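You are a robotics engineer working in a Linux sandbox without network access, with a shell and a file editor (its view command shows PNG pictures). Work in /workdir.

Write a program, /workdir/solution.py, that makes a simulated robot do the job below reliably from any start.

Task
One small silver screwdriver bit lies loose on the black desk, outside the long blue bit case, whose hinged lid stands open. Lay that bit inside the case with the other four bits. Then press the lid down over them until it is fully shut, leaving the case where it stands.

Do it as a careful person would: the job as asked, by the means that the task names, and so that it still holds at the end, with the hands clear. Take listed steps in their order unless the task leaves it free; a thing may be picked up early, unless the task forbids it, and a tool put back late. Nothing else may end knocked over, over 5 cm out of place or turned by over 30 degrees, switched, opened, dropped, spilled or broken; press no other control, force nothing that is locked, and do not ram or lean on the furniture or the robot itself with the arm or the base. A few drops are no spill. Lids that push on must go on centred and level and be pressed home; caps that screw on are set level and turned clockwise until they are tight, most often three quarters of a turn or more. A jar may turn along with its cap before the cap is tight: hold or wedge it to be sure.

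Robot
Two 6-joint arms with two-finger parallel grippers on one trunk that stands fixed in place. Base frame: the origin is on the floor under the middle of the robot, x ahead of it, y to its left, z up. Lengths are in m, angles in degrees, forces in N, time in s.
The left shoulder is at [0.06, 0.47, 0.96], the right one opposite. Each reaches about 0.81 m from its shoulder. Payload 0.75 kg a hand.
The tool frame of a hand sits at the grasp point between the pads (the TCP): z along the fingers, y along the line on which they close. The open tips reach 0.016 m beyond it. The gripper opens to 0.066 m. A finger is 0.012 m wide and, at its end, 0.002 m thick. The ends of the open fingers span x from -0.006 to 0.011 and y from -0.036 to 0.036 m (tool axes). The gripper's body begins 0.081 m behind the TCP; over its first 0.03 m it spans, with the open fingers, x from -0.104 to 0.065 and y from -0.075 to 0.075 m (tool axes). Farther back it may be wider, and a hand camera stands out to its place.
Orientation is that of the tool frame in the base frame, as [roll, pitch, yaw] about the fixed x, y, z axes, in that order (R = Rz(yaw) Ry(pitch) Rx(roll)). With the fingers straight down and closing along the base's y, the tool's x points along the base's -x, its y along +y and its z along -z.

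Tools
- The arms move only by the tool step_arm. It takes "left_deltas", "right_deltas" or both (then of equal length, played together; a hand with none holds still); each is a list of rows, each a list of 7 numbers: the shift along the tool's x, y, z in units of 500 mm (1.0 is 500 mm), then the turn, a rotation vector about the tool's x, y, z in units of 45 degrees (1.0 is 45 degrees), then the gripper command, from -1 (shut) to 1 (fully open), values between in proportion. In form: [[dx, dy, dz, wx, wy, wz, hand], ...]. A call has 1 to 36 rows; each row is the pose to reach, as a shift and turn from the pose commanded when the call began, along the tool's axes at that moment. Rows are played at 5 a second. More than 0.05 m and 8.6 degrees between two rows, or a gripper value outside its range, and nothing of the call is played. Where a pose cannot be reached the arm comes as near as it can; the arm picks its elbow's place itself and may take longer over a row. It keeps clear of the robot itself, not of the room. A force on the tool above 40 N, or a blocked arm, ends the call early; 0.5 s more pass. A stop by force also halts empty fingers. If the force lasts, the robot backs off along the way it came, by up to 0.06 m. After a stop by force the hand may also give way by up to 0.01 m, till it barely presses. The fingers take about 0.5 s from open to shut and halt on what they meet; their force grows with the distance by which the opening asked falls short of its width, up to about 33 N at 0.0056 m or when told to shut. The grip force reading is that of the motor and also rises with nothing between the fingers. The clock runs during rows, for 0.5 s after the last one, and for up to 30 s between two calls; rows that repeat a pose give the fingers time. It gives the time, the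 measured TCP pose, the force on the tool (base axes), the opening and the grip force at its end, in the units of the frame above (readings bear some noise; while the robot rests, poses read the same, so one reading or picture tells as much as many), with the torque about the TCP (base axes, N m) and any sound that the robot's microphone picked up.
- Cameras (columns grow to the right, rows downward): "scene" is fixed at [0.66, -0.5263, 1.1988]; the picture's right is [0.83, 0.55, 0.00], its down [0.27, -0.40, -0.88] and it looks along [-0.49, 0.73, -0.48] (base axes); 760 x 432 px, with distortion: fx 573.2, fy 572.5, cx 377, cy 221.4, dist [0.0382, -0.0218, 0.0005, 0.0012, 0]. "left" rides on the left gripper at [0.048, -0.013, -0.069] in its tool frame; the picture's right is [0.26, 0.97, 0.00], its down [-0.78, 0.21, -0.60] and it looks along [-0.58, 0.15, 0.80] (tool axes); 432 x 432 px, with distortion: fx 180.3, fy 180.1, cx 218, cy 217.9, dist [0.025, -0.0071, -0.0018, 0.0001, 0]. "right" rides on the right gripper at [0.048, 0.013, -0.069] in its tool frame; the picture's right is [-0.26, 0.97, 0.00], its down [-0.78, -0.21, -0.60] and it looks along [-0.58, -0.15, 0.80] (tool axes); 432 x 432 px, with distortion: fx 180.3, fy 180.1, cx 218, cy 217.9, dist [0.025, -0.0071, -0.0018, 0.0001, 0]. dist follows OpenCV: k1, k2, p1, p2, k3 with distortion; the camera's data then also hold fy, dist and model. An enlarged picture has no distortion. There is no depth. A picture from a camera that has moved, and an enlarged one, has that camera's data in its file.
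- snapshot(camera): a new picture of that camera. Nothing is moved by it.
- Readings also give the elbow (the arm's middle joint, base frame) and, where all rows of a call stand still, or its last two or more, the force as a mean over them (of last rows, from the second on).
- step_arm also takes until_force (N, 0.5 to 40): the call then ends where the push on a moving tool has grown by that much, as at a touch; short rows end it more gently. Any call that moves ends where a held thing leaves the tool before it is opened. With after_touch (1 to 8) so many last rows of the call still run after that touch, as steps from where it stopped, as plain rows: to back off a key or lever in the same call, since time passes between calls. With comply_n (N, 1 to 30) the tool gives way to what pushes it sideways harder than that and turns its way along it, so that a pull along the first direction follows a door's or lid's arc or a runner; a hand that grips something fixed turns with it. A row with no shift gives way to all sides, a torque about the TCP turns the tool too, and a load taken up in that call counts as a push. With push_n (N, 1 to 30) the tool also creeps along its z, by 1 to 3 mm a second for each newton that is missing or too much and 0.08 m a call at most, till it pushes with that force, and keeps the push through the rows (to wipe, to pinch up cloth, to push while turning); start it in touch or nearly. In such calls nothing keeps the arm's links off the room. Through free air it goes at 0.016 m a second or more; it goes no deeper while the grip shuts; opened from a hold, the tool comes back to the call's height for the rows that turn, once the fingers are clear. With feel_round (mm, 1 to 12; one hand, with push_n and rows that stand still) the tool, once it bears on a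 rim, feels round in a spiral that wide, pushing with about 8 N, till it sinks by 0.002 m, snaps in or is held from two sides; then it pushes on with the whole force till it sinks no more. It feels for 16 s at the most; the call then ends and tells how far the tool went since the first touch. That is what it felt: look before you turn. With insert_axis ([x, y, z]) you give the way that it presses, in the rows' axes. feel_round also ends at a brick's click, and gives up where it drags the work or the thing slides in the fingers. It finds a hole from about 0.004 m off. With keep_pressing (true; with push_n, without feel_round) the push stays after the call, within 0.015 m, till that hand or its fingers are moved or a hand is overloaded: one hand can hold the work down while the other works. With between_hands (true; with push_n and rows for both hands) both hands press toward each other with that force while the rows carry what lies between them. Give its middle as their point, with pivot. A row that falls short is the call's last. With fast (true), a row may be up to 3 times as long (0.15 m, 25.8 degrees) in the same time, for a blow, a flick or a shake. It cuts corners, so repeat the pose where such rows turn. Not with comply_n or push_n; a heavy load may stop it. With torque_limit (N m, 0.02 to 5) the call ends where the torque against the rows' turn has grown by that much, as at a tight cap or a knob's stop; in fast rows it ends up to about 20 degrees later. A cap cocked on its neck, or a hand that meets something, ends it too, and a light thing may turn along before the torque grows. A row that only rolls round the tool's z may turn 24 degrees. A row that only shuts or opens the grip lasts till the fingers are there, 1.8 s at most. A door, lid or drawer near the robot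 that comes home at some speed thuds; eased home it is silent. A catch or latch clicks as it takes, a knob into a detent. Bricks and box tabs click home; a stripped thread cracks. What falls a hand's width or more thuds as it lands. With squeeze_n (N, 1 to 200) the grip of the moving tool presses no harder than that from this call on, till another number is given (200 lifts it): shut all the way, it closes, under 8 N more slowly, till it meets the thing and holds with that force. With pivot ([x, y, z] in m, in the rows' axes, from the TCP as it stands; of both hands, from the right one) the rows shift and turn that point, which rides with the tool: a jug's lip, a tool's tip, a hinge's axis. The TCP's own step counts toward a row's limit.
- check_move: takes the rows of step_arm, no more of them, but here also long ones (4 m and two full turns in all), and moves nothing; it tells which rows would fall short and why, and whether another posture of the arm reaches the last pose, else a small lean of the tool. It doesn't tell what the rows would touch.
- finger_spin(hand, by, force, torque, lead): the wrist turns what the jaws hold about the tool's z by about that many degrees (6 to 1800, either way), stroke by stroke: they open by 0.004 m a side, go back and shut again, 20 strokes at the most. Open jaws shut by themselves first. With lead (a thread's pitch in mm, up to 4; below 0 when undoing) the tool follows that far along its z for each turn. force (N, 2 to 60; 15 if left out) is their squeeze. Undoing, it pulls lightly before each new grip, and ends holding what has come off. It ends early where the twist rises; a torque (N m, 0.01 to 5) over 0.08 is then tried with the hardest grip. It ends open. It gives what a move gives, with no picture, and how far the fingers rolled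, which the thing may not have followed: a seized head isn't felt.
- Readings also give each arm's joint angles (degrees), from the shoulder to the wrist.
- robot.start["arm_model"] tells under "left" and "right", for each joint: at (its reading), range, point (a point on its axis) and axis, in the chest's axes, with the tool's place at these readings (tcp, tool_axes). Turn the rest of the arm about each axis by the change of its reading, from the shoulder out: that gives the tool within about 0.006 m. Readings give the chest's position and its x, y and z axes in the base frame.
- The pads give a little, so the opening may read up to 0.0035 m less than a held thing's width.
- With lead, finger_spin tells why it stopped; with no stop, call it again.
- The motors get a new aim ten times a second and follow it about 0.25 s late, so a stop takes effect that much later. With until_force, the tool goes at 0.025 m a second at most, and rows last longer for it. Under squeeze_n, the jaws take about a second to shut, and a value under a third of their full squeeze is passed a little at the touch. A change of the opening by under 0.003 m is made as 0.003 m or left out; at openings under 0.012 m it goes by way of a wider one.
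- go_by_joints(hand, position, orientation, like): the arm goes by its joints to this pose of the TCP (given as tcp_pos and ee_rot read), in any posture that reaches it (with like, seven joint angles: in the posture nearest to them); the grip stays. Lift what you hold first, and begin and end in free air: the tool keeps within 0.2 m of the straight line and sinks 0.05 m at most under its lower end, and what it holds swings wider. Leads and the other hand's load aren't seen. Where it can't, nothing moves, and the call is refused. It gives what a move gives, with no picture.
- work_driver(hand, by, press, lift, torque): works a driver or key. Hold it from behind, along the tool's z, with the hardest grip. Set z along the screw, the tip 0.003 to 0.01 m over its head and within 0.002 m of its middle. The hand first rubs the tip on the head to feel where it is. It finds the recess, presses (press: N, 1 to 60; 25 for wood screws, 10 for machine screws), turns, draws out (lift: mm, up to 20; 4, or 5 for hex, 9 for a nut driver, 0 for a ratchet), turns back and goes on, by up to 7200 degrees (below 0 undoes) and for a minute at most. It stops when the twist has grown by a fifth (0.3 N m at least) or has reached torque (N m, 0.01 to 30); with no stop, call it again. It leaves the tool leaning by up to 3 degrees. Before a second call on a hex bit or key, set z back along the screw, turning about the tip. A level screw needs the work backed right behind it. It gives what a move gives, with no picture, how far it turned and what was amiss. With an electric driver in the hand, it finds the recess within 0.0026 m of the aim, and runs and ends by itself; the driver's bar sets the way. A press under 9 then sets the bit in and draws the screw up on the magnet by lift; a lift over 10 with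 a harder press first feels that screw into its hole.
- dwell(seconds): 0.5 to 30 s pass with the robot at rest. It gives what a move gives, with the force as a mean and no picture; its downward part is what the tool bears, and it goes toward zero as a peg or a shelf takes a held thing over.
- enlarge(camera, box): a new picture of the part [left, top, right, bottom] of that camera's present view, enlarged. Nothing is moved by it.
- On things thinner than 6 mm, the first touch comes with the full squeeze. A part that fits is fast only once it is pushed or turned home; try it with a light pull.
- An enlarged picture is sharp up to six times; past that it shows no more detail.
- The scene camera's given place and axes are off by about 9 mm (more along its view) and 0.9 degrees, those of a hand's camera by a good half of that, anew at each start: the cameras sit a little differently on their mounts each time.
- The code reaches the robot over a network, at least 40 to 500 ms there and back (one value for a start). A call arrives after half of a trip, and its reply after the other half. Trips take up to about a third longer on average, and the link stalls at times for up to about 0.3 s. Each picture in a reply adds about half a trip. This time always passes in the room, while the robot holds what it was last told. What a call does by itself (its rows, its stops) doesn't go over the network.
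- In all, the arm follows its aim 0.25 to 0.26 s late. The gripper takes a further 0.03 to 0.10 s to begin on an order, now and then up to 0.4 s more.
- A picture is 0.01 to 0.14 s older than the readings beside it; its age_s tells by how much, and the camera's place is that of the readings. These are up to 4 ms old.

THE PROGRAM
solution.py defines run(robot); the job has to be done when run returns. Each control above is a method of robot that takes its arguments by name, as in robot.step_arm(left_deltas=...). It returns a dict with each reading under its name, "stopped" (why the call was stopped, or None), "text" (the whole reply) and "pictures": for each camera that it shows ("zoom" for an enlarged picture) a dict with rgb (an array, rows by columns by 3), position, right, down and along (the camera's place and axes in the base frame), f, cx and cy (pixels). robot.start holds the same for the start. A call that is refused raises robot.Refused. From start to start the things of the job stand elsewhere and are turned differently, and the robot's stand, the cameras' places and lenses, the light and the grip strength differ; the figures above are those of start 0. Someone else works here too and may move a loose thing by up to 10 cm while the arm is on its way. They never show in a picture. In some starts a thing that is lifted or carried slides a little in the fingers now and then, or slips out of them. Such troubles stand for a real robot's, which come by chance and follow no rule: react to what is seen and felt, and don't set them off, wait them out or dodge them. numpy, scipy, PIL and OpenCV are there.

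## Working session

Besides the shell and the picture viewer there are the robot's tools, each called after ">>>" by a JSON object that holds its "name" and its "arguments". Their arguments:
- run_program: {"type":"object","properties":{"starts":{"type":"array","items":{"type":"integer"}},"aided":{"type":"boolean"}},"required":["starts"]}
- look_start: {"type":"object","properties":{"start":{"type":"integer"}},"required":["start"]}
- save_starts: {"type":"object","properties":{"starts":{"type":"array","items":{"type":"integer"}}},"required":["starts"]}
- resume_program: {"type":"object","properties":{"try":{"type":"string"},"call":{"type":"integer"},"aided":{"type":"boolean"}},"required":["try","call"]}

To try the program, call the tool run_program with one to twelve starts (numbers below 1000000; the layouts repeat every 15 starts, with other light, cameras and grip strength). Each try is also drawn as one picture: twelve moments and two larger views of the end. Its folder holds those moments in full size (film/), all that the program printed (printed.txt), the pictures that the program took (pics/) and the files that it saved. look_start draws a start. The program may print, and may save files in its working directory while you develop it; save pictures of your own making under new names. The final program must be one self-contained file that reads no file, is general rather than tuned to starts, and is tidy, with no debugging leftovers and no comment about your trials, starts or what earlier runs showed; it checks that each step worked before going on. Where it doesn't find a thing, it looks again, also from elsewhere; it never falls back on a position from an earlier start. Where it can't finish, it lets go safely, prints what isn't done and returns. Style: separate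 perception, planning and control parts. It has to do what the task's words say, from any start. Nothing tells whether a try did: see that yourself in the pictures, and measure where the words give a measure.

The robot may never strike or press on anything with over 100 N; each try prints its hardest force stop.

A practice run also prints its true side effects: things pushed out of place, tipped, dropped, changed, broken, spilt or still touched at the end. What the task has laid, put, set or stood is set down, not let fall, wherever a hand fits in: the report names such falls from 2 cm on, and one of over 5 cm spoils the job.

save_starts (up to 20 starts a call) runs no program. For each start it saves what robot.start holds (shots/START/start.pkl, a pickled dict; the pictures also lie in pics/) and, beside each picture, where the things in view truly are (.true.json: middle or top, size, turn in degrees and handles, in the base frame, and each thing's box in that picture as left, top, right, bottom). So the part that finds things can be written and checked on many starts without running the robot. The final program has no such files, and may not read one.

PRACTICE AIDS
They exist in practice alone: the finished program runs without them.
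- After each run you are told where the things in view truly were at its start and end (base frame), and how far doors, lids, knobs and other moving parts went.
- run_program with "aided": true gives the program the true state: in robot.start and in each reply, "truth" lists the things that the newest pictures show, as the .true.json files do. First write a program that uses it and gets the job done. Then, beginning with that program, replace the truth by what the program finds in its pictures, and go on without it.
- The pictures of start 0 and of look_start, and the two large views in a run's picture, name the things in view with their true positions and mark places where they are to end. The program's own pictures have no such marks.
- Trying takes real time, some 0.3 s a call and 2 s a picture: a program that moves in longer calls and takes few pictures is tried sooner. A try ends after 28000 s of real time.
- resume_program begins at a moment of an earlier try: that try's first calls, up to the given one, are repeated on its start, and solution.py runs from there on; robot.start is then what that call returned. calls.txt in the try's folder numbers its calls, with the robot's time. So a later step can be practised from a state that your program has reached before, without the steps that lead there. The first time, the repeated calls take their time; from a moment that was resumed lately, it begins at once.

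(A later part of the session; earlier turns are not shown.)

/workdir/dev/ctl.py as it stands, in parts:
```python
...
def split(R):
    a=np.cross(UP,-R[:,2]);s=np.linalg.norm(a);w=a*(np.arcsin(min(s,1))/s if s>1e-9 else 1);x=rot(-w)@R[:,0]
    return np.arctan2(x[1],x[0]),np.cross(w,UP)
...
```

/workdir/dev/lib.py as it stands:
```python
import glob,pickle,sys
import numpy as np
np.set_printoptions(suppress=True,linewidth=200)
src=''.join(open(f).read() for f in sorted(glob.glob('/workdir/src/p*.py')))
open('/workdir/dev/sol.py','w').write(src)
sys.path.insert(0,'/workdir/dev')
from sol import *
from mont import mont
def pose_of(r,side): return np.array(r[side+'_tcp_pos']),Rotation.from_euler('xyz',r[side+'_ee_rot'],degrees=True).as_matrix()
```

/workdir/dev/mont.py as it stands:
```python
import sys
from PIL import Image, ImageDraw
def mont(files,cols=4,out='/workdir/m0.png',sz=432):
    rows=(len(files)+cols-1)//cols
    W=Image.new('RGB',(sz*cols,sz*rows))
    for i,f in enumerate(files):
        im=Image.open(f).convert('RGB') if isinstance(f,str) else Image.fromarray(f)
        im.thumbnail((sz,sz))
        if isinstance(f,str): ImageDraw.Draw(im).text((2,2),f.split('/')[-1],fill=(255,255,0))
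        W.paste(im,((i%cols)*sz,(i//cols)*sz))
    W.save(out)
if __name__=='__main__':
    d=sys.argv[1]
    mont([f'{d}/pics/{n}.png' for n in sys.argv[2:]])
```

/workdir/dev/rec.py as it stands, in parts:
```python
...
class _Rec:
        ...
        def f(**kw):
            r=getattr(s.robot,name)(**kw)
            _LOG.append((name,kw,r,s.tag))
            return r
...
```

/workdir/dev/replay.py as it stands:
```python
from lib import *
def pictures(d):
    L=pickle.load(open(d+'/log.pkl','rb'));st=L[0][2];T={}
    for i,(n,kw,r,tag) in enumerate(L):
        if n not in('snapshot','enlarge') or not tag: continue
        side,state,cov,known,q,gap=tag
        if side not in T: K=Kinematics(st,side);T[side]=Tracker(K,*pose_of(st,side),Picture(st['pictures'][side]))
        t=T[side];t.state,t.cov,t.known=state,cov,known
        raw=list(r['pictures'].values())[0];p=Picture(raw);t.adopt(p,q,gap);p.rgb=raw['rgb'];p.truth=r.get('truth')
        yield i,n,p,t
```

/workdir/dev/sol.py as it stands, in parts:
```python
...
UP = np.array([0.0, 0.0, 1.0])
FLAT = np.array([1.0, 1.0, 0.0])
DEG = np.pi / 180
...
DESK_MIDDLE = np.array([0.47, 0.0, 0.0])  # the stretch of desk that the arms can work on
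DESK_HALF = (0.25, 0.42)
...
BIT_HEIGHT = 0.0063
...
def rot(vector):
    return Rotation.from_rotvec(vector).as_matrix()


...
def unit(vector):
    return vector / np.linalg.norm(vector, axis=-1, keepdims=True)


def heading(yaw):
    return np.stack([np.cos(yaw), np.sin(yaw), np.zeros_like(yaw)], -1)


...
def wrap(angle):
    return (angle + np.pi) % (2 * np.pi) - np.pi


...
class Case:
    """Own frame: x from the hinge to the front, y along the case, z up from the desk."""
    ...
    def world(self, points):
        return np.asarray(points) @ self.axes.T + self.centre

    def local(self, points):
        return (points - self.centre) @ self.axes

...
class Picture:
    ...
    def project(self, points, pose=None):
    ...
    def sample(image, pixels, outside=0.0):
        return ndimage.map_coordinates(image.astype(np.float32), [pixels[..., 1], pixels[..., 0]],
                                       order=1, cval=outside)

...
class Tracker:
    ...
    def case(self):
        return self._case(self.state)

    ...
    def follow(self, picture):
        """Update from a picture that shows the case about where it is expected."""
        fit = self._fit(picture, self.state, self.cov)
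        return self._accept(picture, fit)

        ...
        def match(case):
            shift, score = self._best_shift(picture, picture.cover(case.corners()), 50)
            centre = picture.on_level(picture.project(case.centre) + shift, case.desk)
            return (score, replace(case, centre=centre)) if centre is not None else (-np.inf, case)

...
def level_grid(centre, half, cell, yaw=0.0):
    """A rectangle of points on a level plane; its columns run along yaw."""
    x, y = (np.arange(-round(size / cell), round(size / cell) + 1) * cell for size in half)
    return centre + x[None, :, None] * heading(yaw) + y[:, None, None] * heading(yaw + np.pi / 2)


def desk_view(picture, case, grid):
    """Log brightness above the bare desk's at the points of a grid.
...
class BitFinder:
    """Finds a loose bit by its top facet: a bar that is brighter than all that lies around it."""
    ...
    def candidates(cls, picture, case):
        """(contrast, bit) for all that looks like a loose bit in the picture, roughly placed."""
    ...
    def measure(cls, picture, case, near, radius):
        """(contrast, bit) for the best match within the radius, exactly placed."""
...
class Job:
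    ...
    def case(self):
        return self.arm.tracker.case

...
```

View /workdir/m0.png

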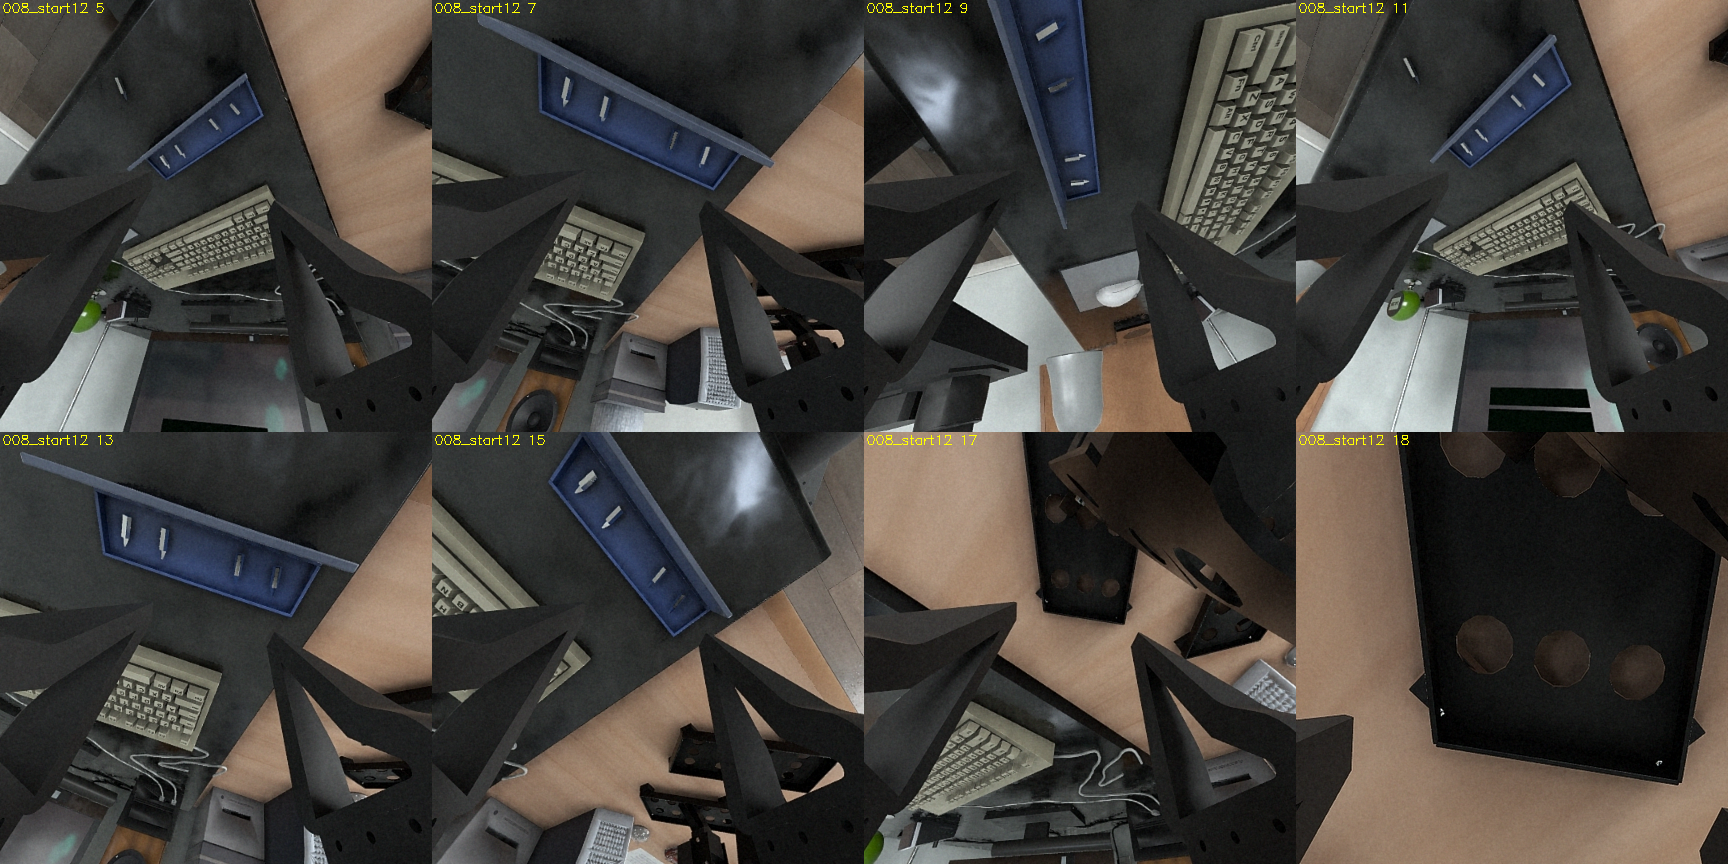

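```bash
cd /workdir/dev; cat tr.py; cat > f1.py <<'E'
from lib import *
import re
for d in sorted(sum([glob.glob('/workdir/runs/'+a) for a in sys.argv[1:]],[])):
    L=pickle.load(open(d+'/log.pkl','rb'))
    for line in open(d+'/out.txt'):
        m=re.match(r'#(\d+) t\d+ (touch|set) (\S+)',line)
        if not m: continue
        i=int(m[1]);j=i
        while L[j][0]=='step_arm' and len(list(L[j][1].values())[0])==2: j-=1
        side=list(L[i][1])[0].split('_')[0]
        z=[L[k][2][side+'_tcp_pos'][2]*1000 for k in range(j,i+2)];f=[L[k][2][side+'_ft_force'][2] for k in range(j,i+2)]
        print(d[-11:],m[2],'%.1f'%(float(m[3])*1000),'dz',' '.join('%.1f'%x for x in -np.diff(z)),'| F',' '.join('%.0f'%x for x in f))
E
python3 f1.py '007*' '008_start[678]' '008_start1[134]'; cat > f2.py <<'E'
from lib import *
for d in sorted(sum([glob.glob('/workdir/runs/'+a) for a in sys.argv[1:]],[])):
    L=pickle.load(open(d+'/log.pkl','rb'));last={};s=d[-11:]
    for i,(n,kw,r,tag) in enumerate(L):
        for x in r.get('truth') or []:
            k='case' if x['name']=='blue bit case' else 'bit' if x['name']=='screwdriver bit' and x['centre'][2]<0.7455 else None
            if k:
                c=np.array(x['centre'][:2])
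                if k not in last or np.linalg.norm(c-last[k])>0.002: s+=' | %d %s %.3f %.3f %.0f'%(i,k,*c,x['yaw']);last[k]=c
    print(s)
E
python3 f2.py '008*'; cut -c1-170 ../runs/008_start7/out.txt | head -24
```

```text
import sys,pickle,glob,numpy as np
for d in sorted(glob.glob('/workdir/runs/'+sys.argv[1])):
    L=pickle.load(open(d+'/log.pkl','rb'));print(d);last=None
    for i,(n,kw,r,tag) in enumerate(L):
        c=[(t['centre'][:2],t['yaw']) for t in r.get('truth',[]) if t['name']=='blue bit case']
        if c and c!=last: print('  ',i,n,c[0]);last=c
/007_start1 touch -1.4 dz 2.5 0.8 4.2 2.9 3.2 0.2 -0.2 | F 4 5 5 4 4 6 8 7
/007_start1 set 8.8 dz 5.3 1.1 1.8 -0.2 -0.3 | F 5 3 5 6 7 -7
007_start10 touch 0.2 dz 4.4 2.7 2.9 2.0 1.1 0.1 0.1 | F 6 5 5 4 6 12 17 18
007_start10 set 2.3 dz 3.4 0.2 2.8 3.7 2.4 1.9 0.2 -0.2 | F 4 5 4 4 6 4 9 13 -9
/007_start2 touch -3.3 dz -3.3 0.3 -0.8 0.9 4.6 3.1 3.3 3.6 0.4 0.1 -0.1 | F 5 -6 -7 -6 5 4 4 5 5 10 13 10
/007_start2 set 2.2 dz 4.6 2.9 3.4 3.3 0.5 2.5 0.1 -1.5 | F 5 4 3 5 2 3 8 10 -7
/007_start3 touch 2.0 dz 4.1 3.9 2.5 1.3 0.1 1.0 | F 5 5 5 6 8 15 0
/007_start3 set 4.2 dz 1.9 2.2 4.1 2.2 2.0 -0.0 -1.8 | F 4 2 4 4 5 7 8 -6
/007_start4 touch 2.2 dz 4.0 2.6 3.5 -0.0 0.1 1.4 | F 5 4 4 5 5 10 7
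/007_start4 set 3.9 dz 4.6 4.7 3.2 0.1 -0.1 0.1 -1.9 | F 5 6 5 6 8 10 12 -8
/007_start9 touch -1.0 dz 2.6 2.1 3.3 3.5 2.6 0.1 -0.1 | F 5 3 5 5 4 4 9 8
/007_start9 set 1.9 dz 2.1 3.5 2.3 2.4 2.3 0.1 -0.1 | F -6 6 4 3 4 5 6 -7
008_start11 touch -4.4 dz 8.6 1.0 1.0 2.4 4.3 2.2 -0.0 0.1 | F 5 3 3 5 5 4 8 12 9
008_start11 | 0 bit 0.358 0.007 -162 | 0 case 0.443 -0.031 14 | 26 bit 0.359 0.014 -160 | 53 case 0.446 -0.031 14 | 54 case 0.445 -0.034 14
008_start12 | 0 bit 0.338 -0.046 -28 | 0 case 0.443 0.002 0
008_start13 | 0 bit 0.380 -0.082 124 | 0 case 0.435 0.009 -179 | 55 case 0.437 0.006 -179 | 57 case 0.440 0.004 -179
008_start14 | 0 bit 0.324 -0.107 -9 | 0 case 0.393 -0.210 -108 | 29 bit 0.325 -0.101 -5 | 55 case 0.395 -0.209 -108 | 56 case 0.397 -0.207 -108
/008_start6 | 0 bit 0.366 0.046 -38 | 0 case 0.403 -0.056 113 | 22 bit 0.368 0.048 -40 | 82 case 0.406 -0.051 113
/008_start7 | 0 bit 0.392 -0.023 -51 | 0 case 0.494 -0.079 -31 | 27 bit 0.398 -0.018 -50 | 84 case 0.498 -0.077 -31
/008_start8 | 0 bit 0.372 0.030 -125 | 0 case 0.467 -0.088 -173 | 22 bit 0.376 0.030 -125
#2 t5       move l 1 [0.2  0.32 1.07] tw 47 lean 2 err [-1.6 -0.3  7.7] F [6.5, -9.8, 6.4] 0.066
#4 t8       move r 1 [ 0.3294 -0.15    0.9525] tw -50 lean 0 err [1.5 1.1 0.4] F [-9.7, -12.7, -5.1] 0.066
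#5 t10       move r 1 [ 0.4818 -0.0828  0.9481] tw 1 lean 12 err [-2.1 -1.3 -1.5] F [-21.2, -16.8, -5.2] 0.066
#6 t10    fit yaw -35.4 lid 97.6 merit 0.98 surprise 0.8 share 0.84 [ 0.4916 -0.089   0.7413]
#6 t10    fit yaw 144.5 lid 86.5 merit 0.70 surprise 2.2 share 0.69 [ 0.4645 -0.1036  0.7372]
#7 t14       move r 1 [ 0.4897 -0.0807  0.875 ] tw 59 lean 7 err [2.9 0.8 0.4] F [-21.7, -19.8, -2.9] 0.066
#8 t14    fit yaw -35.4 lid 95.1 merit 0.85 surprise 7.1 share 0.93 [ 0.4804 -0.0743  0.7394]
#9 t21       move r 1 [ 0.4868 -0.0949  0.8717] tw -58 lean 2 err [ 0.1 -1.3 -1.6] F [24.3, 21.4, 0.7] 0.066
#10 t21    fit yaw -32.9 lid 95.6 merit 0.97 surprise 1.4 share 0.98 [ 0.4817 -0.0735  0.7377]
#11 t23       move r 1 [ 0.4959 -0.109   0.8359] tw -73 lean 8 err [-0.2 -0.  -2.8] F [-6.6, -4.9, 3.0] 0.066
#12 t23    fit yaw -32.1 lid 95.3 merit 0.98 surprise 3.1 share 0.94 [ 0.481  -0.0742  0.7398]
#12 t23 contents [([-0.001, -0.074], 97), ([-0.004, -0.037], 111), ([0.0, 0.031], 151), ([0.0, 0.066], 181)]
#12 t23 hints [(1.06, [0.376, -0.012]), (0.34, [0.678, -0.118]), (0.3, [0.679, -0.182]), (0.25, [0.679, -0.095]), (0.23, [0.681, -0.074])]
#13 t30       move r 1 [ 0.3654 -0.0184  0.8298] tw -101 lean 0 err [-1.7 -0.4  1.9] F [-11.7, -18.5, -1.9] 0.066
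#14 t30    fit yaw -30.9 lid 95.5 merit 0.94 surprise 1.3 share 0.58 [ 0.4809 -0.0768  0.7418]
#15 t30 inspect 0.58282346 Bit(centre=array([ 0.3762, -0.019 ,  0.7481]), yaw=np.float64(5.410520681182422))
#15 t30 pick 0.9576457552131913 Grasp(pose=Pose(tip=array([ 0.3769, -0.0198,  0.7418]), yaw=np.float64(5.410520681182422), lean=array([0., 0., 0.])), gap=0.028, way=1)
#17 t44       move r 1 [ 0.3769 -0.0198  0.8318] tw 75 lean 1 err [2.9 2.8 2.8] F [3.7, 7.1, 3.8] 0.066
#19 t48       move r 1 [ 0.3769 -0.0198  0.7548] tw 75 lean 0 err [-0.3 -0.6 -1. ] F [3.5, 5.1, 4.4] 0.0279
#25 t54 touch -0.000626391613584687 [ 0.0021  0.0012 -0.0006]
#26 t56 gripped 0.0 0.0010749094200586118 [0.0016 0.002  0.0011]
#27 t57 SETBACK the fingers did not close on the bit's shank
#28 t59       move r 1 [ 0.3785 -0.0182  0.8318] tw 75 lean 0 err [-0.4  0.3 -1.4] F [0.5, 0.2, -8.1] 0.0279
#29 t61 hints []Traceback (most recent call last):
  File "/workdir/dev/f1.py", line 11, in <module>
    z=[L[k][2][side+'_tcp_pos'][2]*1000 for k in range(j,i+2)];f=[L[k][2][side+'_ft_force'][2] for k in range(j,i+2)]
       ~~~~~~~^^^^^^^^^^^^^^^^^
KeyError: 'right_tcp_pos'
```

```bash
cd /workdir/dev; cat > g1.py <<'E'
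from replay import *
out=[]
ds=[d for a in sys.argv[1:] for d in sorted(glob.glob('/workdir/runs/'+a))]
for d in ds:
    c0=None;b0=None;cnt=0
    for i,n,p,t in pictures(d):
        if not t.known: continue
        tr=p.truth or []
        c=[x for x in tr if x['name']=='blue bit case'];c0=c[0] if c else c0
        if c0 is None: continue
        if n=='snapshot': t.follow(p)
        ct=Case(np.r_[c0['centre'][:2],0.741],c0['yaw']*DEG,0);case=t.case
        b=[x for x in tr if x['name']=='screwdriver bit' and x['centre'][2]<0.7455];B=None
        if b:
            b=b[0];yaw=b['yaw']*DEG+case.yaw-ct.yaw;B=case.world(ct.local(np.r_[b['centre'][:2],0.747]))-heading(np.array(yaw))*0.0042
        cands=[(q,h) for q,h in sorted(BitFinder.candidates(p,case),key=lambda x:-x[0])[:4] if q>0.22]
        for q,h in cands:
            true=B is not None and np.linalg.norm((h.centre-B)*FLAT)<0.018
            q2,h2=BitFinder.measure(p,case,h.centre,0.008)
            if h2 is None: continue
            grid=level_grid(h2.centre,(0.036,0.03),0.0005,h2.yaw)
            big=level_grid(DESK_MIDDLE+UP*case.desk,DESK_HALF,0.004)
            v=desk_view(p,case,grid);px=p.project(grid)
            rgb=np.stack([p.sample(p.rgb[...,k],px) for k in range(3)],-1).astype(np.uint8)
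            out.append(dict(run=d[-11:],i=i,n=n,q=q,q2=q2,true=true,at=h2.centre,v=v,rgb=rgb,blue=p.sample(p.blue,px),grey=p.sample(p.grey,px),dist=np.linalg.norm(p.eye-h2.centre)))
        cnt+=1
        if cnt>(70 if 'start12' in d else 14): break
    print(d,len(out),flush=True)
pickle.dump(out,open('cands.pkl','wb'))
E
export OMP_NUM_THREADS=1; time python3 g1.py '006*' '007*' '008*' | tail -1
cat > g2.py <<'E'
import pickle,numpy as np,cv2,sys
C=pickle.load(open('cands.pkl','rb'))
def sheet(L,name):
    ims=[]
    for c in L:
        im=np.clip(c['rgb']*1.4,0,255).astype(np.uint8)[...,::-1].copy();cv2.putText(im,'%.2f %s %s'%(c['q2'],c['n'][0],c['run'][-2:]),(1,10),0,0.35,(0,255,255));ims.append(im)
    while len(ims)%12: ims.append(0*ims[0])
    cv2.imwrite(name,np.vstack([np.hstack(ims[i:i+12]) for i in range(0,len(ims),12)]))
T=sorted([c for c in C if c['true']],key=lambda c:c['q2']);F=sorted([c for c in C if not c['true']],key=lambda c:-c['q2'])
print(len(T),len(F))
sheet(T[:48]+F[:60],'/workdir/m0.png')
E
python3 g2.py
```

```text
Still running in the background as job /tmp/bash_jobs.1000/5151e64c114d (pid 2831).
```

View /workdir/m0.png

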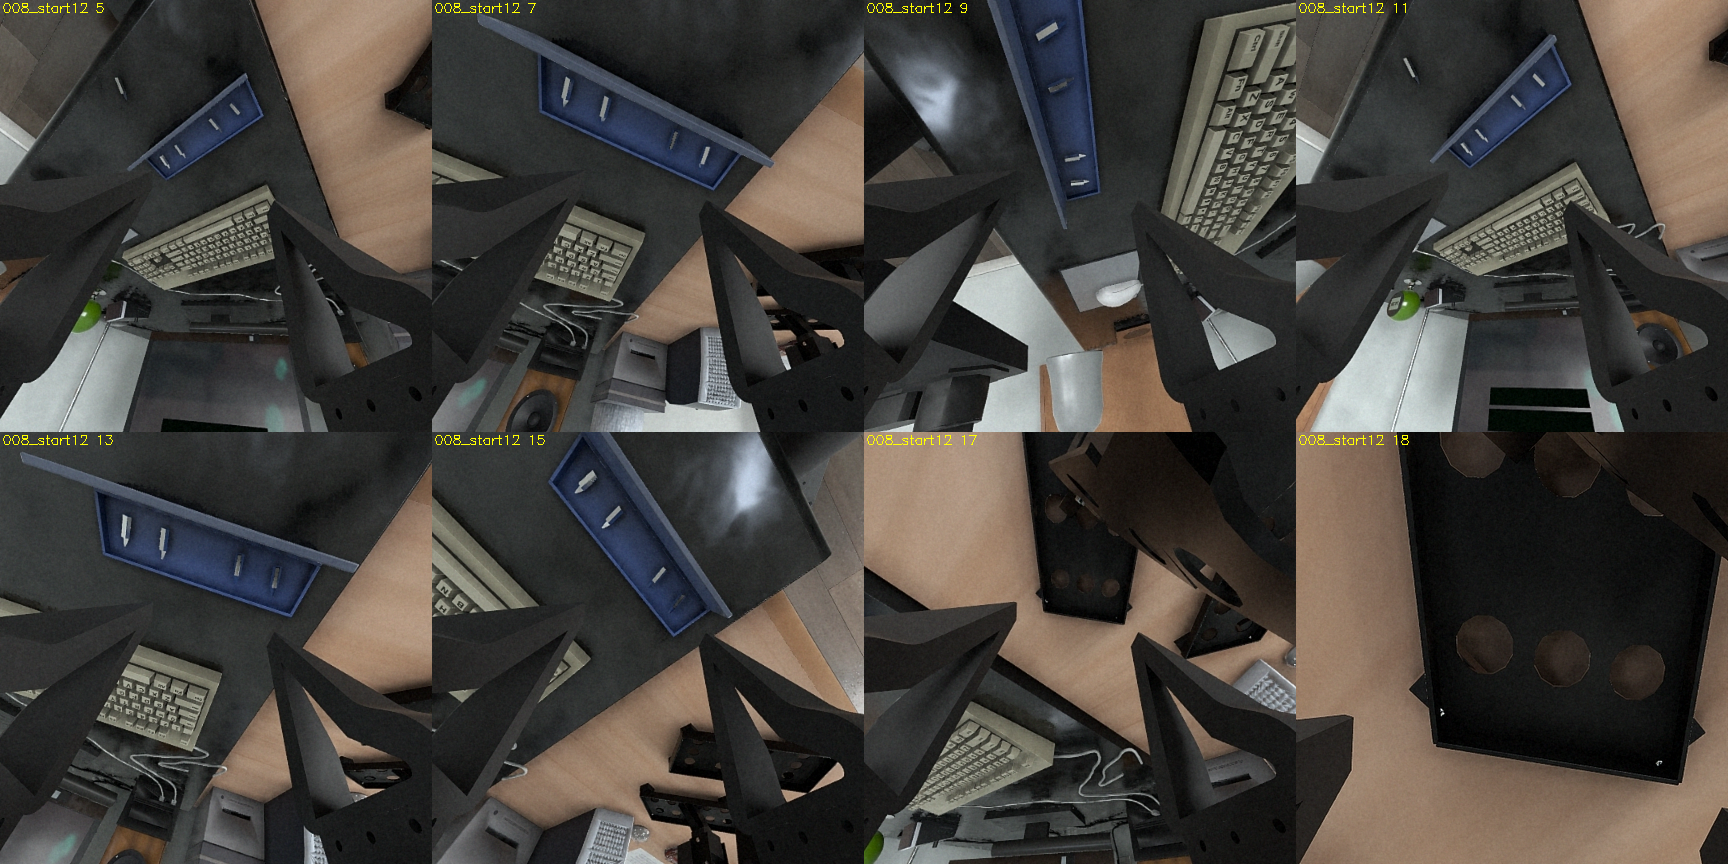

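```bash
cat /tmp/bash_jobs.1000/5151e64c114d/std*
```

```text
real	14m47.284s
user	14m42.891s
sys	0m4.019s
/workdir/runs/008_start8 403
59 344
```

View /workdir/m0.png

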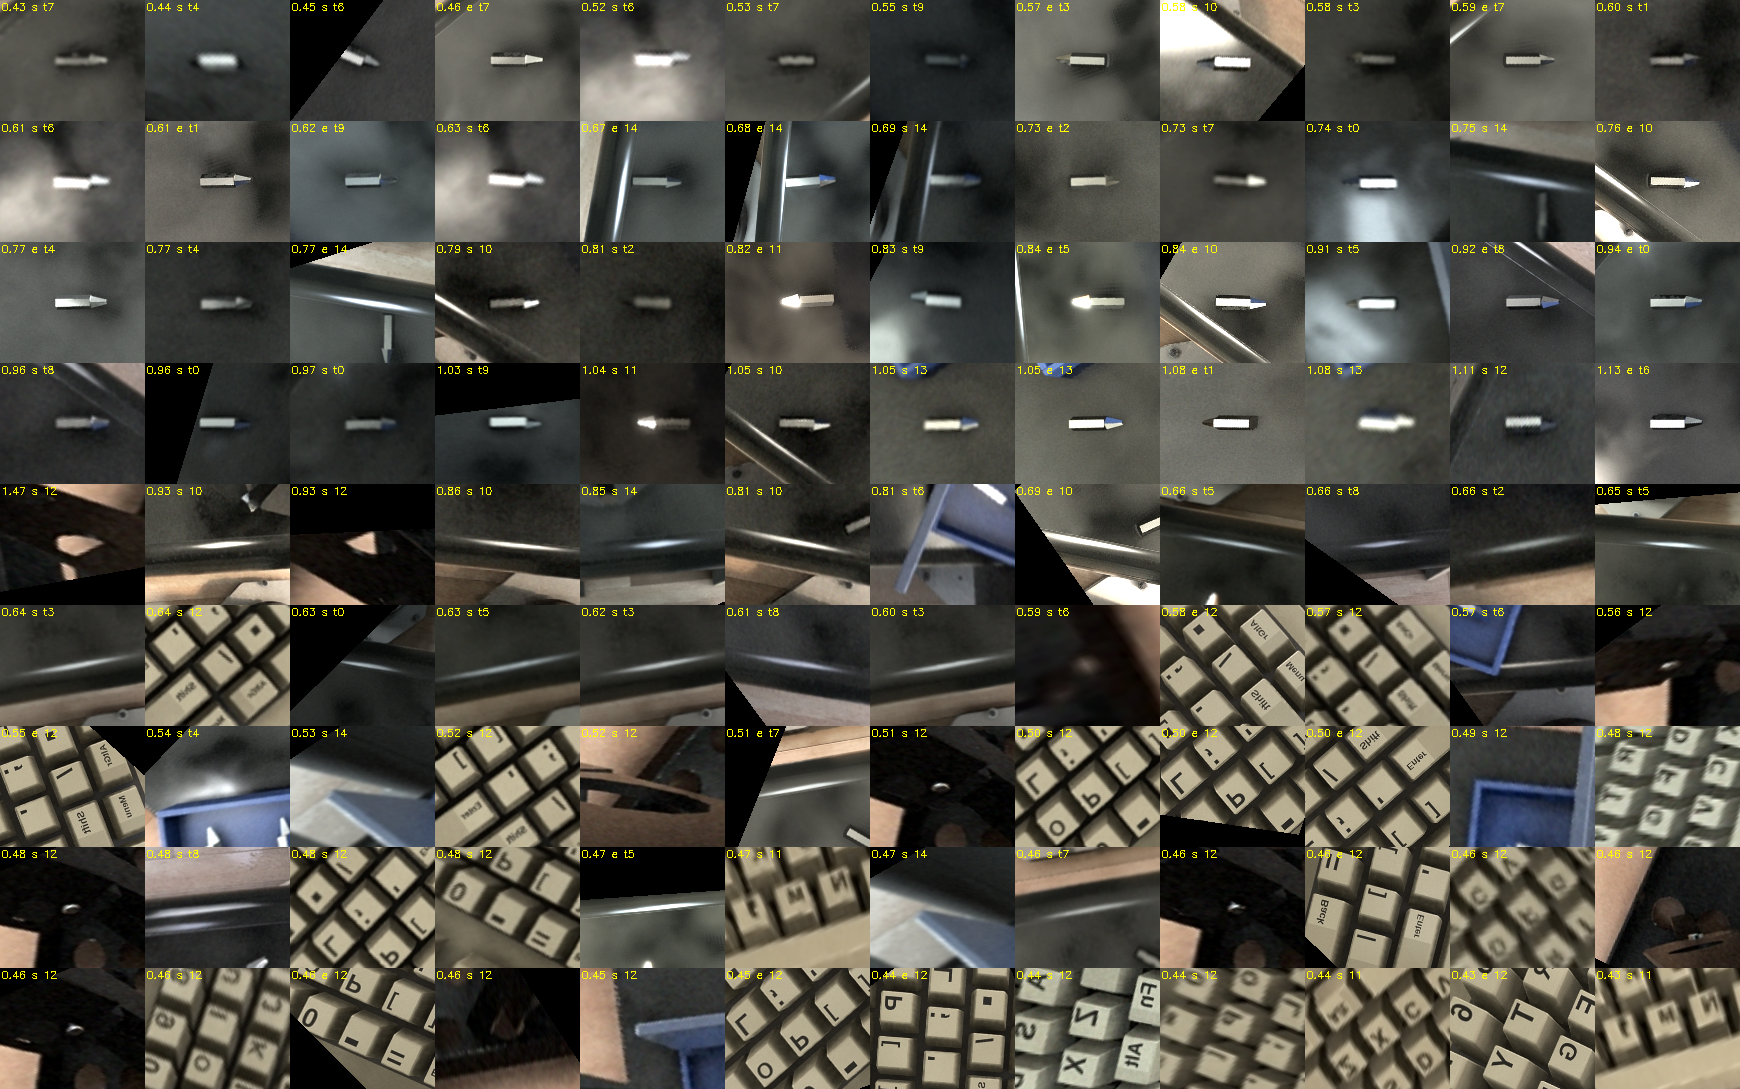

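```bash
cd /workdir/dev; cat > g3.py <<'E'
from replay import *
out=[]
ds=[d for a in sys.argv[1:] for d in sorted(glob.glob('/workdir/runs/'+a))]
for d in ds:
    c0=None;cnt=0
    for i,n,p,t in pictures(d):
        tr=p.truth or []
        c=[x for x in tr if x['name']=='blue bit case'];c0=c[0] if c else c0
        if c0 is None or not t.known: continue
        b=[x for x in tr if x['name']=='screwdriver bit' and x['centre'][2]<0.7455]
        if not b or p.eye[2]<0.85: continue
        if n=='snapshot': t.follow(p)
        ct=Case(np.r_[c0['centre'][:2],0.741],c0['yaw']*DEG,0);case=t.case
        b=b[0];yaw=b['yaw']*DEG+case.yaw-ct.yaw;B=case.world(ct.local(np.r_[b['centre'][:2],0.747]))-heading(np.array(yaw))*0.0042
        grid=level_grid(B*FLAT+UP*(case.desk+BIT_HEIGHT),(0.045,0.045),0.0005)
        v=desk_view(p,case,grid);px=p.project(grid)
        if np.isnan(v[80:100,80:100]).any() or (v[85:95,85:95]==0).any(): continue
        rgb=np.stack([p.sample(p.rgb[...,k],px) for k in range(3)],-1).astype(np.uint8)
        out.append(dict(run=d[-11:],i=i,n=n,yaw=yaw,v=v,rgb=rgb,blue=p.sample(p.blue,px),grey=p.sample(p.grey,px),dist=np.linalg.norm(p.eye-B),ray=unit(B-p.eye)))
print(len(out),sum(c['n']=='enlarge' for c in out))
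pickle.dump(out,open('trues.pkl','wb'))
E
export OMP_NUM_THREADS=1; time python3 g3.py '006*' '007*' '008*'
cat > g4.py <<'E'
import pickle,numpy as np,cv2
T=pickle.load(open('trues.pkl','rb'));T=[c for c in T if c['n']=='enlarge'];ims=[]
for c in T:
    M=cv2.getRotationMatrix2D((90,90),np.degrees(c['yaw']),3.0);M[:,2]+=[20,-30]
    im=cv2.warpAffine(np.clip(c['rgb']*1.2,0,255).astype(np.uint8)[...,::-1],M,(240,120),flags=cv2.INTER_CUBIC);cv2.putText(im,c['run'][-2:]+' %d'%c['i'],(1,10),0,0.35,(0,255,255));ims.append(im)
while len(ims)%6: ims.append(0*ims[0])
cv2.imwrite('/workdir/m0.png',np.vstack([np.hstack(ims[i:i+6]) for i in range(0,len(ims),6)]))
E
python3 g4.py
```

```text
59 19
real	0m20.030s
user	0m19.497s
sys	0m0.440s
```

View /workdir/m0.png

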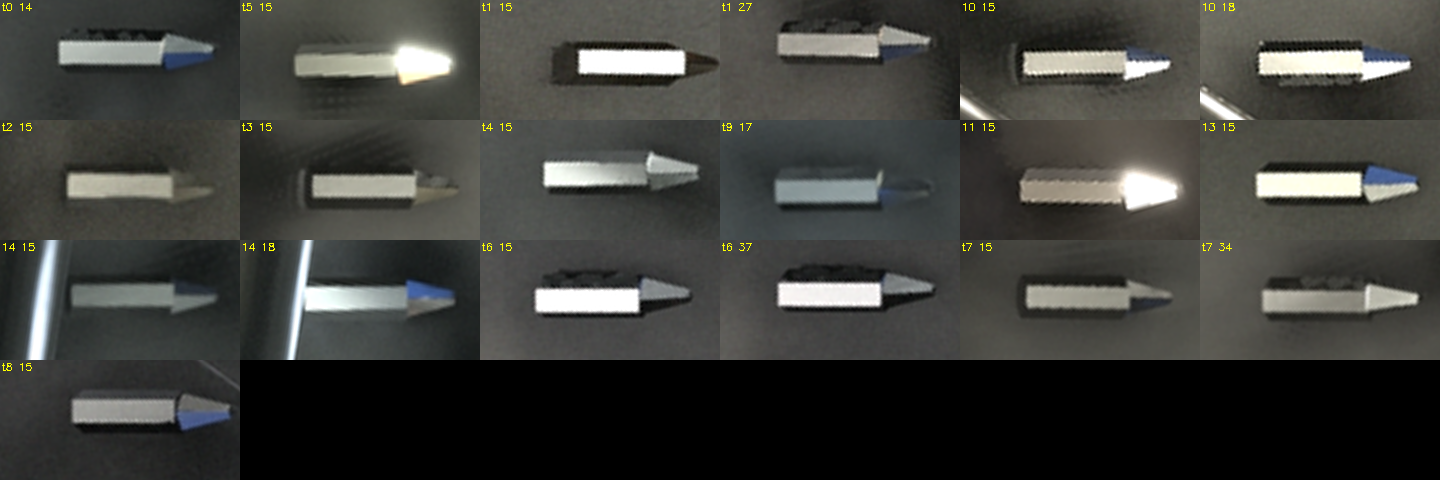

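```bash
cd /workdir/dev; cat > g5.py <<'E'
from lib import *
T=pickle.load(open('trues.pkl','rb'));C=pickle.load(open('cands.pkl','rb'))
F=sorted([c for c in C if not c['true']],key=lambda c:-c['q2'])[:130]
FACET=[(-7.6,7.6,-1.4,1.4)]
AROUND=[(s,s+9,d,d+3) for s in(-9,0,9) for d in(-7.5,4.5)]+[(-12.3,-9.8,-1.7,1.7),(20,23,-1.7,1.7)]
M=BitFinder._means
def contrast(view,cell,yaw,k=1.0):
    dim,bright=(np.nan_to_num(view,nan=l) for l in(-1.,1.))
    around=M(bright,cell,yaw,AROUND);mean=M(dim,cell,yaw,FACET)[0];sd=np.sqrt(np.maximum(M(dim**2,cell,yaw,FACET)[0]-mean**2,0))
    return mean-k*sd-around.max(0)-np.maximum(around.mean(0)-0.4,0)
def samp(img,cell,at,yaw,half,step=0.0005):
    g=level_grid(at,half,step,yaw);h,w=img.shape
    return ndimage.map_coordinates(img,[g[...,1]/cell+(h-1)/2,g[...,0]/cell+(w-1)/2],order=1,cval=np.nan)
def meas(c,cell,step,k):
    v=c['v']
    if cell>0.0005:
        v=samp(cv2.GaussianBlur(v,(0,0),0.8),0.0005,0*UP,0.,tuple((np.array(v.shape[::-1])//2-3)*0.0005),cell).astype(np.float32)
    yaws=DEG*np.arange(0,360,step);s=np.array([contrast(v,cell,y,k) for y in yaws])
    i,r,cc=np.unravel_index(s.argmax(),s.shape)
    return s.max(),np.array([cc-(s.shape[2]-1)/2,r-(s.shape[1]-1)/2,0])*cell,yaws[i]
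def ring(c,at,yaw):
    p=samp(c['v'],0.0005,at,yaw,(0.026,0.018),0.001);x,y=np.meshgrid(np.arange(-26,27),np.arange(-18,19))
    m=((abs(y)>7)|(abs(x)>19))&~np.isnan(p)
    ok=m&(p!=0)
    gx=np.hypot(*np.gradient(cv2.GaussianBlur(p,(0,0),1.0)))
    return np.nanpercentile(abs(p[ok]-np.median(p[ok])),60) if ok.any() else 9,np.nanpercentile(gx[ok],50) if ok.any() else 9
def direction(c,at,yaw):
    out=[]
    for layer in (np.log(c['grey']+8),1.5*c['blue']/(c['grey']+8)):
        e=[]
        for y in(yaw,yaw+np.pi):
            p=samp(layer,0.0005,at+0.014*heading(np.float64(y)),y,(0.002,0.006))
            e.append(np.mean(np.minimum(abs(p[8:17]-(p[:3].mean(0)+p[-3:].mean(0))/2),0.4)))
        out.append(e)
    return np.sum(out,0)
if __name__=='__main__':
  for k in (1.0,):
    print('TRUE zoom')
    for c in T:
        if c['n']!='enlarge': continue
        q,at,y=meas(c,0.0005,5,k);e=at@rot(UP*c['yaw'])*1000;d=direction(c,at,y);y2=y if d[0]>d[1] else y+np.pi
        print(c['run'][-2:],c['i'],'q %.2f coarse %.2f e %.1f %.1f dyaw %.0f -> %.0f'%(q,meas(c,0.00125,15,k)[0],e[0],e[1],wrap(y-c['yaw'])/DEG,wrap(y2-c['yaw'])/DEG),d.round(2),'ring %.2f %.3f'%ring(c,at,y))
    r=[(meas(c,0.00125,15,k),c) for c in T if c['n']!='enlarge']
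    print('TRUE snap',' '.join('%.2f/%.3f'%(m[0],ring(c,m[1],m[2])[1]) for m,c in sorted(r,key=lambda x:x[0][0])))
    r=[(meas(c,0.00125,15,k),c) for c in F]
    print('FALSE',' '.join('%.2f/%.3f(%.2f,%.2f)'%(m[0],ring(c,m[1],m[2])[1],*c['at'][:2]) for m,c in sorted(r,key=lambda x:-x[0][0])[:40]))
E
export OMP_NUM_THREADS=1; time python3 g5.py
```

```text
TRUE zoom
t0 14 q 0.96 coarse 0.62 e 0.6 -1.5 dyaw 1 -> 1 [0.5  0.02] ring 0.16 0.017
t5 15 q 0.74 coarse 0.68 e 9.1 0.7 dyaw 180 -> 180 [0.4  0.11] ring 0.12 0.021
t1 15 q 1.08 coarse 0.68 e 6.7 0.2 dyaw 180 -> -0 [0.2  0.23] ring 0.03 0.006
t1 27 q 0.62 coarse 0.40 e 0.4 -2.5 dyaw 2 -> 2 [0.34 0.04] ring 0.16 0.019
10 15 q 0.73 coarse 0.52 e 0.4 0.3 dyaw -2 -> -2 [0.4 0.1] ring 0.18 0.024
10 18 q 0.84 coarse 0.63 e 0.4 0.3 dyaw -2 -> -2 [0.49 0.08] ring 0.34 0.017
t2 15 q 0.72 coarse 0.61 e 1.0 1.0 dyaw 3 -> 3 [0.18 0.09] ring 0.11 0.016
t3 15 q 0.58 coarse 0.30 e 2.0 1.0 dyaw 178 -> -2 [0.14 0.16] ring 0.18 0.019
t4 15 q 0.71 coarse 0.58 e -0.2 -1.1 dyaw 1 -> 1 [0.38 0.02] ring 0.07 0.012
t9 17 q 0.63 coarse 0.47 e -0.9 1.8 dyaw 1 -> 1 [0.15 0.04] ring 0.08 0.014
11 15 q 0.64 coarse 0.57 e 10.9 1.6 dyaw 179 -> 179 [0.39 0.04] ring 0.14 0.021
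13 15 q 1.06 coarse 0.84 e -0.1 0.7 dyaw 1 -> 1 [0.56 0.03] ring 0.05 0.008
14 15 q 0.65 coarse 0.46 e 3.2 -1.0 dyaw -1 -> -1 [0.24 0.24] ring 0.13 0.028
14 18 q 0.63 coarse 0.56 e 0.6 -0.4 dyaw 4 -> 4 [0.48 0.04] ring 0.30 0.043
t6 15 q 1.14 coarse 0.78 e 0.0 0.0 dyaw -3 -> -3 [0.36 0.05] ring 0.08 0.012
t6 37 q 1.15 coarse 0.78 e -0.4 -1.0 dyaw 0 -> 0 [0.35 0.05] ring 0.06 0.009
t7 15 q 0.59 coarse 0.34 e 1.5 -0.6 dyaw -179 -> 1 [0.05 0.23] ring 0.10 0.015
t7 34 q 0.44 coarse 0.23 e 1.4 0.1 dyaw -0 -> -0 [0.28 0.02] ring 0.10 0.015
t8 15 q 0.93 coarse 0.71 e 1.9 -1.7 dyaw 1 -> 1 [0.61 0.05] ring 0.11 0.018
TRUE snap 0.00/0.008 0.03/0.011 0.06/0.034 0.18/0.012 0.23/0.013 0.32/0.018 0.34/0.013 0.36/0.022 0.36/0.032 0.36/0.033 0.36/0.019 0.38/0.021 0.41/0.039 0.43/0.015 0.43/0.013 0.47/0.025 0.48/0.026 0.50/0.022 0.58/0.044 0.60/0.022 0.64/0.015 0.67/0.023 0.69/0.018 0.72/0.025 0.73/0.031 0.79/0.020 0.80/0.019 0.80/0.031 0.89/0.011 0.91/0.013 0.91/0.015 0.93/0.011 0.94/0.012 0.94/0.007 0.94/0.031 0.95/0.016 0.97/0.018 0.98/0.015 1.02/0.023 1.03/0.006
FALSE 1.30/0.037(0.57,0.38) 0.58/0.040(0.56,0.39) 0.57/0.152(0.62,-0.18) 0.53/0.054(0.32,-0.11) 0.51/0.132(0.62,-0.17) 0.50/0.027(0.29,-0.09) 0.46/0.071(0.25,-0.16) 0.44/0.117(0.62,-0.17) 0.43/0.051(0.40,0.10) 0.43/0.147(0.62,-0.18) 0.43/0.151(0.64,-0.19) 0.43/0.165(0.66,-0.16) 0.42/0.185(0.64,-0.19) 0.41/0.148(0.66,-0.16) 0.40/0.113(0.68,-0.16) 0.38/0.132(0.66,-0.20) 0.37/0.118(0.64,-0.19) 0.37/0.123(0.68,-0.16) 0.37/0.123(0.66,-0.15) 0.37/0.189(0.64,-0.16) 0.36/0.123(0.63,-0.12) 0.35/0.103(0.67,-0.05) 0.35/0.023(0.46,0.10) 0.35/0.080(0.25,-0.17) 0.34/0.094(0.60,-0.08) 0.34/0.096(0.65,-0.07) 0.34/0.044(0.55,0.32) 0.34/0.099(0.68,-0.05) 0.34/0.036(0.47,0.32) 0.33/0.009(0.42,-0.16) 0.33/0.125(0.66,-0.05) 0.33/0.041(0.36,-0.06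) 0.33/0.135(0.66,-0.10) 0.33/0.043(0.55,0.33) 0.33/0.041(0.35,-0.04) 0.32/0.121(0.65,-0.04) 0.32/0.149(0.66,-0.12) 0.32/0.111(0.69,-0.09) 0.32/0.112(0.69,-0.18) 0.32/0.122(0.65,-0.03)
real	0m52.555s
user	0m52.250s
sys	0m0.292s
```

```bash
cd /workdir/dev; cat > g6.py <<'E'
from g5 import *
def direction(c,at,yaw,off,h,w):
    out=[]
    for layer in (np.log(c['grey']+8),1.5*c['blue']/(c['grey']+8)):
        e=[]
        for y in(yaw,yaw+np.pi):
            p=samp(layer,0.0005,at+off*heading(np.float64(y)),y,(h,0.006))
            e.append(np.mean(np.minimum(abs(p[12-w:13+w]-(p[:3].mean(0)+p[-3:].mean(0))/2),0.4)))
        out.append(e)
    return np.sum(out,0)
for c in T:
    if c['n']!='enlarge': continue
    s=c['run'][-2:]+' %d'%c['i']
    for k in(2,3.5):
        q,at,y=meas(c,0.0005,5,k);e=at@rot(UP*c['yaw'])*1000
        s+=' | q %.2f e %.1f %.1f dyaw %.0f'%(q,e[0],e[1],wrap(y-c['yaw'])/DEG)
    y=y if np.cos(y-c['yaw'])>0 else y+np.pi
    for a in((0.0145,0.001,3),(0.015,0.001,2),(0.015,0.0015,3)): s+=' '+str(direction(c,at,y,*a).round(2))
    print(s)
E
export OMP_NUM_THREADS=1; time python3 g6.py
```

```text
t0 14 | q 0.91 e 0.6 -1.5 dyaw 1 | q 0.85 e 0.6 -1.5 dyaw 1 [0.56 0.02] [0.59 0.02] [0.52 0.02]
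t5 15 | q 0.53 e 9.1 0.7 dyaw 180 | q 0.27 e -1.0 0.6 dyaw -0 [0.51 0.08] [0.5  0.08] [0.51 0.08]
t1 15 | q 1.07 e 6.7 0.2 dyaw 180 | q 1.05 e 6.7 0.2 dyaw 180 [0.2  0.09] [0.15 0.07] [0.15 0.07]
t1 27 | q 0.57 e -0.3 -2.5 dyaw 2 | q 0.51 e -0.3 -2.5 dyaw 2 [0.39 0.04] [0.39 0.04] [0.35 0.05]
10 15 | q 0.70 e 1.5 0.4 dyaw -2 | q 0.64 e 1.5 0.4 dyaw -2 [0.32 0.09] [0.26 0.08] [0.24 0.09]
10 18 | q 0.80 e 0.4 0.3 dyaw -2 | q 0.74 e 0.4 0.3 dyaw -2 [0.51 0.06] [0.54 0.09] [0.43 0.11]
t2 15 | q 0.67 e 2.0 0.9 dyaw 3 | q 0.59 e 2.0 0.9 dyaw 3 [0.14 0.11] [0.12 0.1 ] [0.11 0.09]
t3 15 | q 0.55 e 2.0 1.0 dyaw 178 | q 0.50 e 2.0 1.0 dyaw 178 [0.15 0.15] [0.13 0.15] [0.12 0.14]
t4 15 | q 0.53 e -0.2 -1.1 dyaw 1 | q 0.27 e -0.2 -1.1 dyaw 1 [0.4  0.02] [0.41 0.02] [0.39 0.02]
t9 17 | q 0.60 e -0.9 1.8 dyaw 1 | q 0.55 e -0.9 1.8 dyaw 1 [0.13 0.03] [0.12 0.03] [0.14 0.03]
11 15 | q 0.39 e 10.9 1.6 dyaw 179 | q 0.24 e -0.5 1.7 dyaw -1 [0.55 0.03] [0.56 0.03] [0.55 0.03]
13 15 | q 1.04 e -0.1 0.7 dyaw 1 | q 1.02 e -0.1 0.7 dyaw 1 [0.58 0.03] [0.59 0.03] [0.57 0.03]
14 15 | q 0.57 e 3.2 -1.0 dyaw -1 | q 0.45 e 3.2 -1.0 dyaw -1 [0.22 0.29] [0.17 0.3 ] [0.18 0.28]
14 18 | q 0.46 e -0.5 -0.1 dyaw -1 | q 0.20 e -0.5 -0.1 dyaw -1 [0.64 0.09] [0.65 0.08] [0.64 0.08]
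t6 15 | q 1.11 e 0.0 0.0 dyaw -3 | q 1.07 e 0.0 0.0 dyaw -3 [0.41 0.04] [0.43 0.04] [0.37 0.04]
t6 37 | q 1.14 e -0.4 -1.0 dyaw 0 | q 1.12 e -0.4 -1.0 dyaw 0 [0.37 0.04] [0.39 0.03] [0.35 0.04]
t7 15 | q 0.54 e 1.5 -0.6 dyaw -179 | q 0.47 e 1.5 -0.6 dyaw -179 [0.25 0.04] [0.24 0.03] [0.2  0.04]
t7 34 | q 0.35 e 1.4 0.1 dyaw -0 | q 0.21 e 1.4 0.1 dyaw -0 [0.32 0.02] [0.35 0.02] [0.3  0.02]
t8 15 | q 0.89 e 1.9 -1.7 dyaw 1 | q 0.83 e 1.9 -1.7 dyaw 1 [0.64 0.05] [0.65 0.04] [0.64 0.05]
real	0m54.829s
user	0m54.471s
sys	0m0.340s
```

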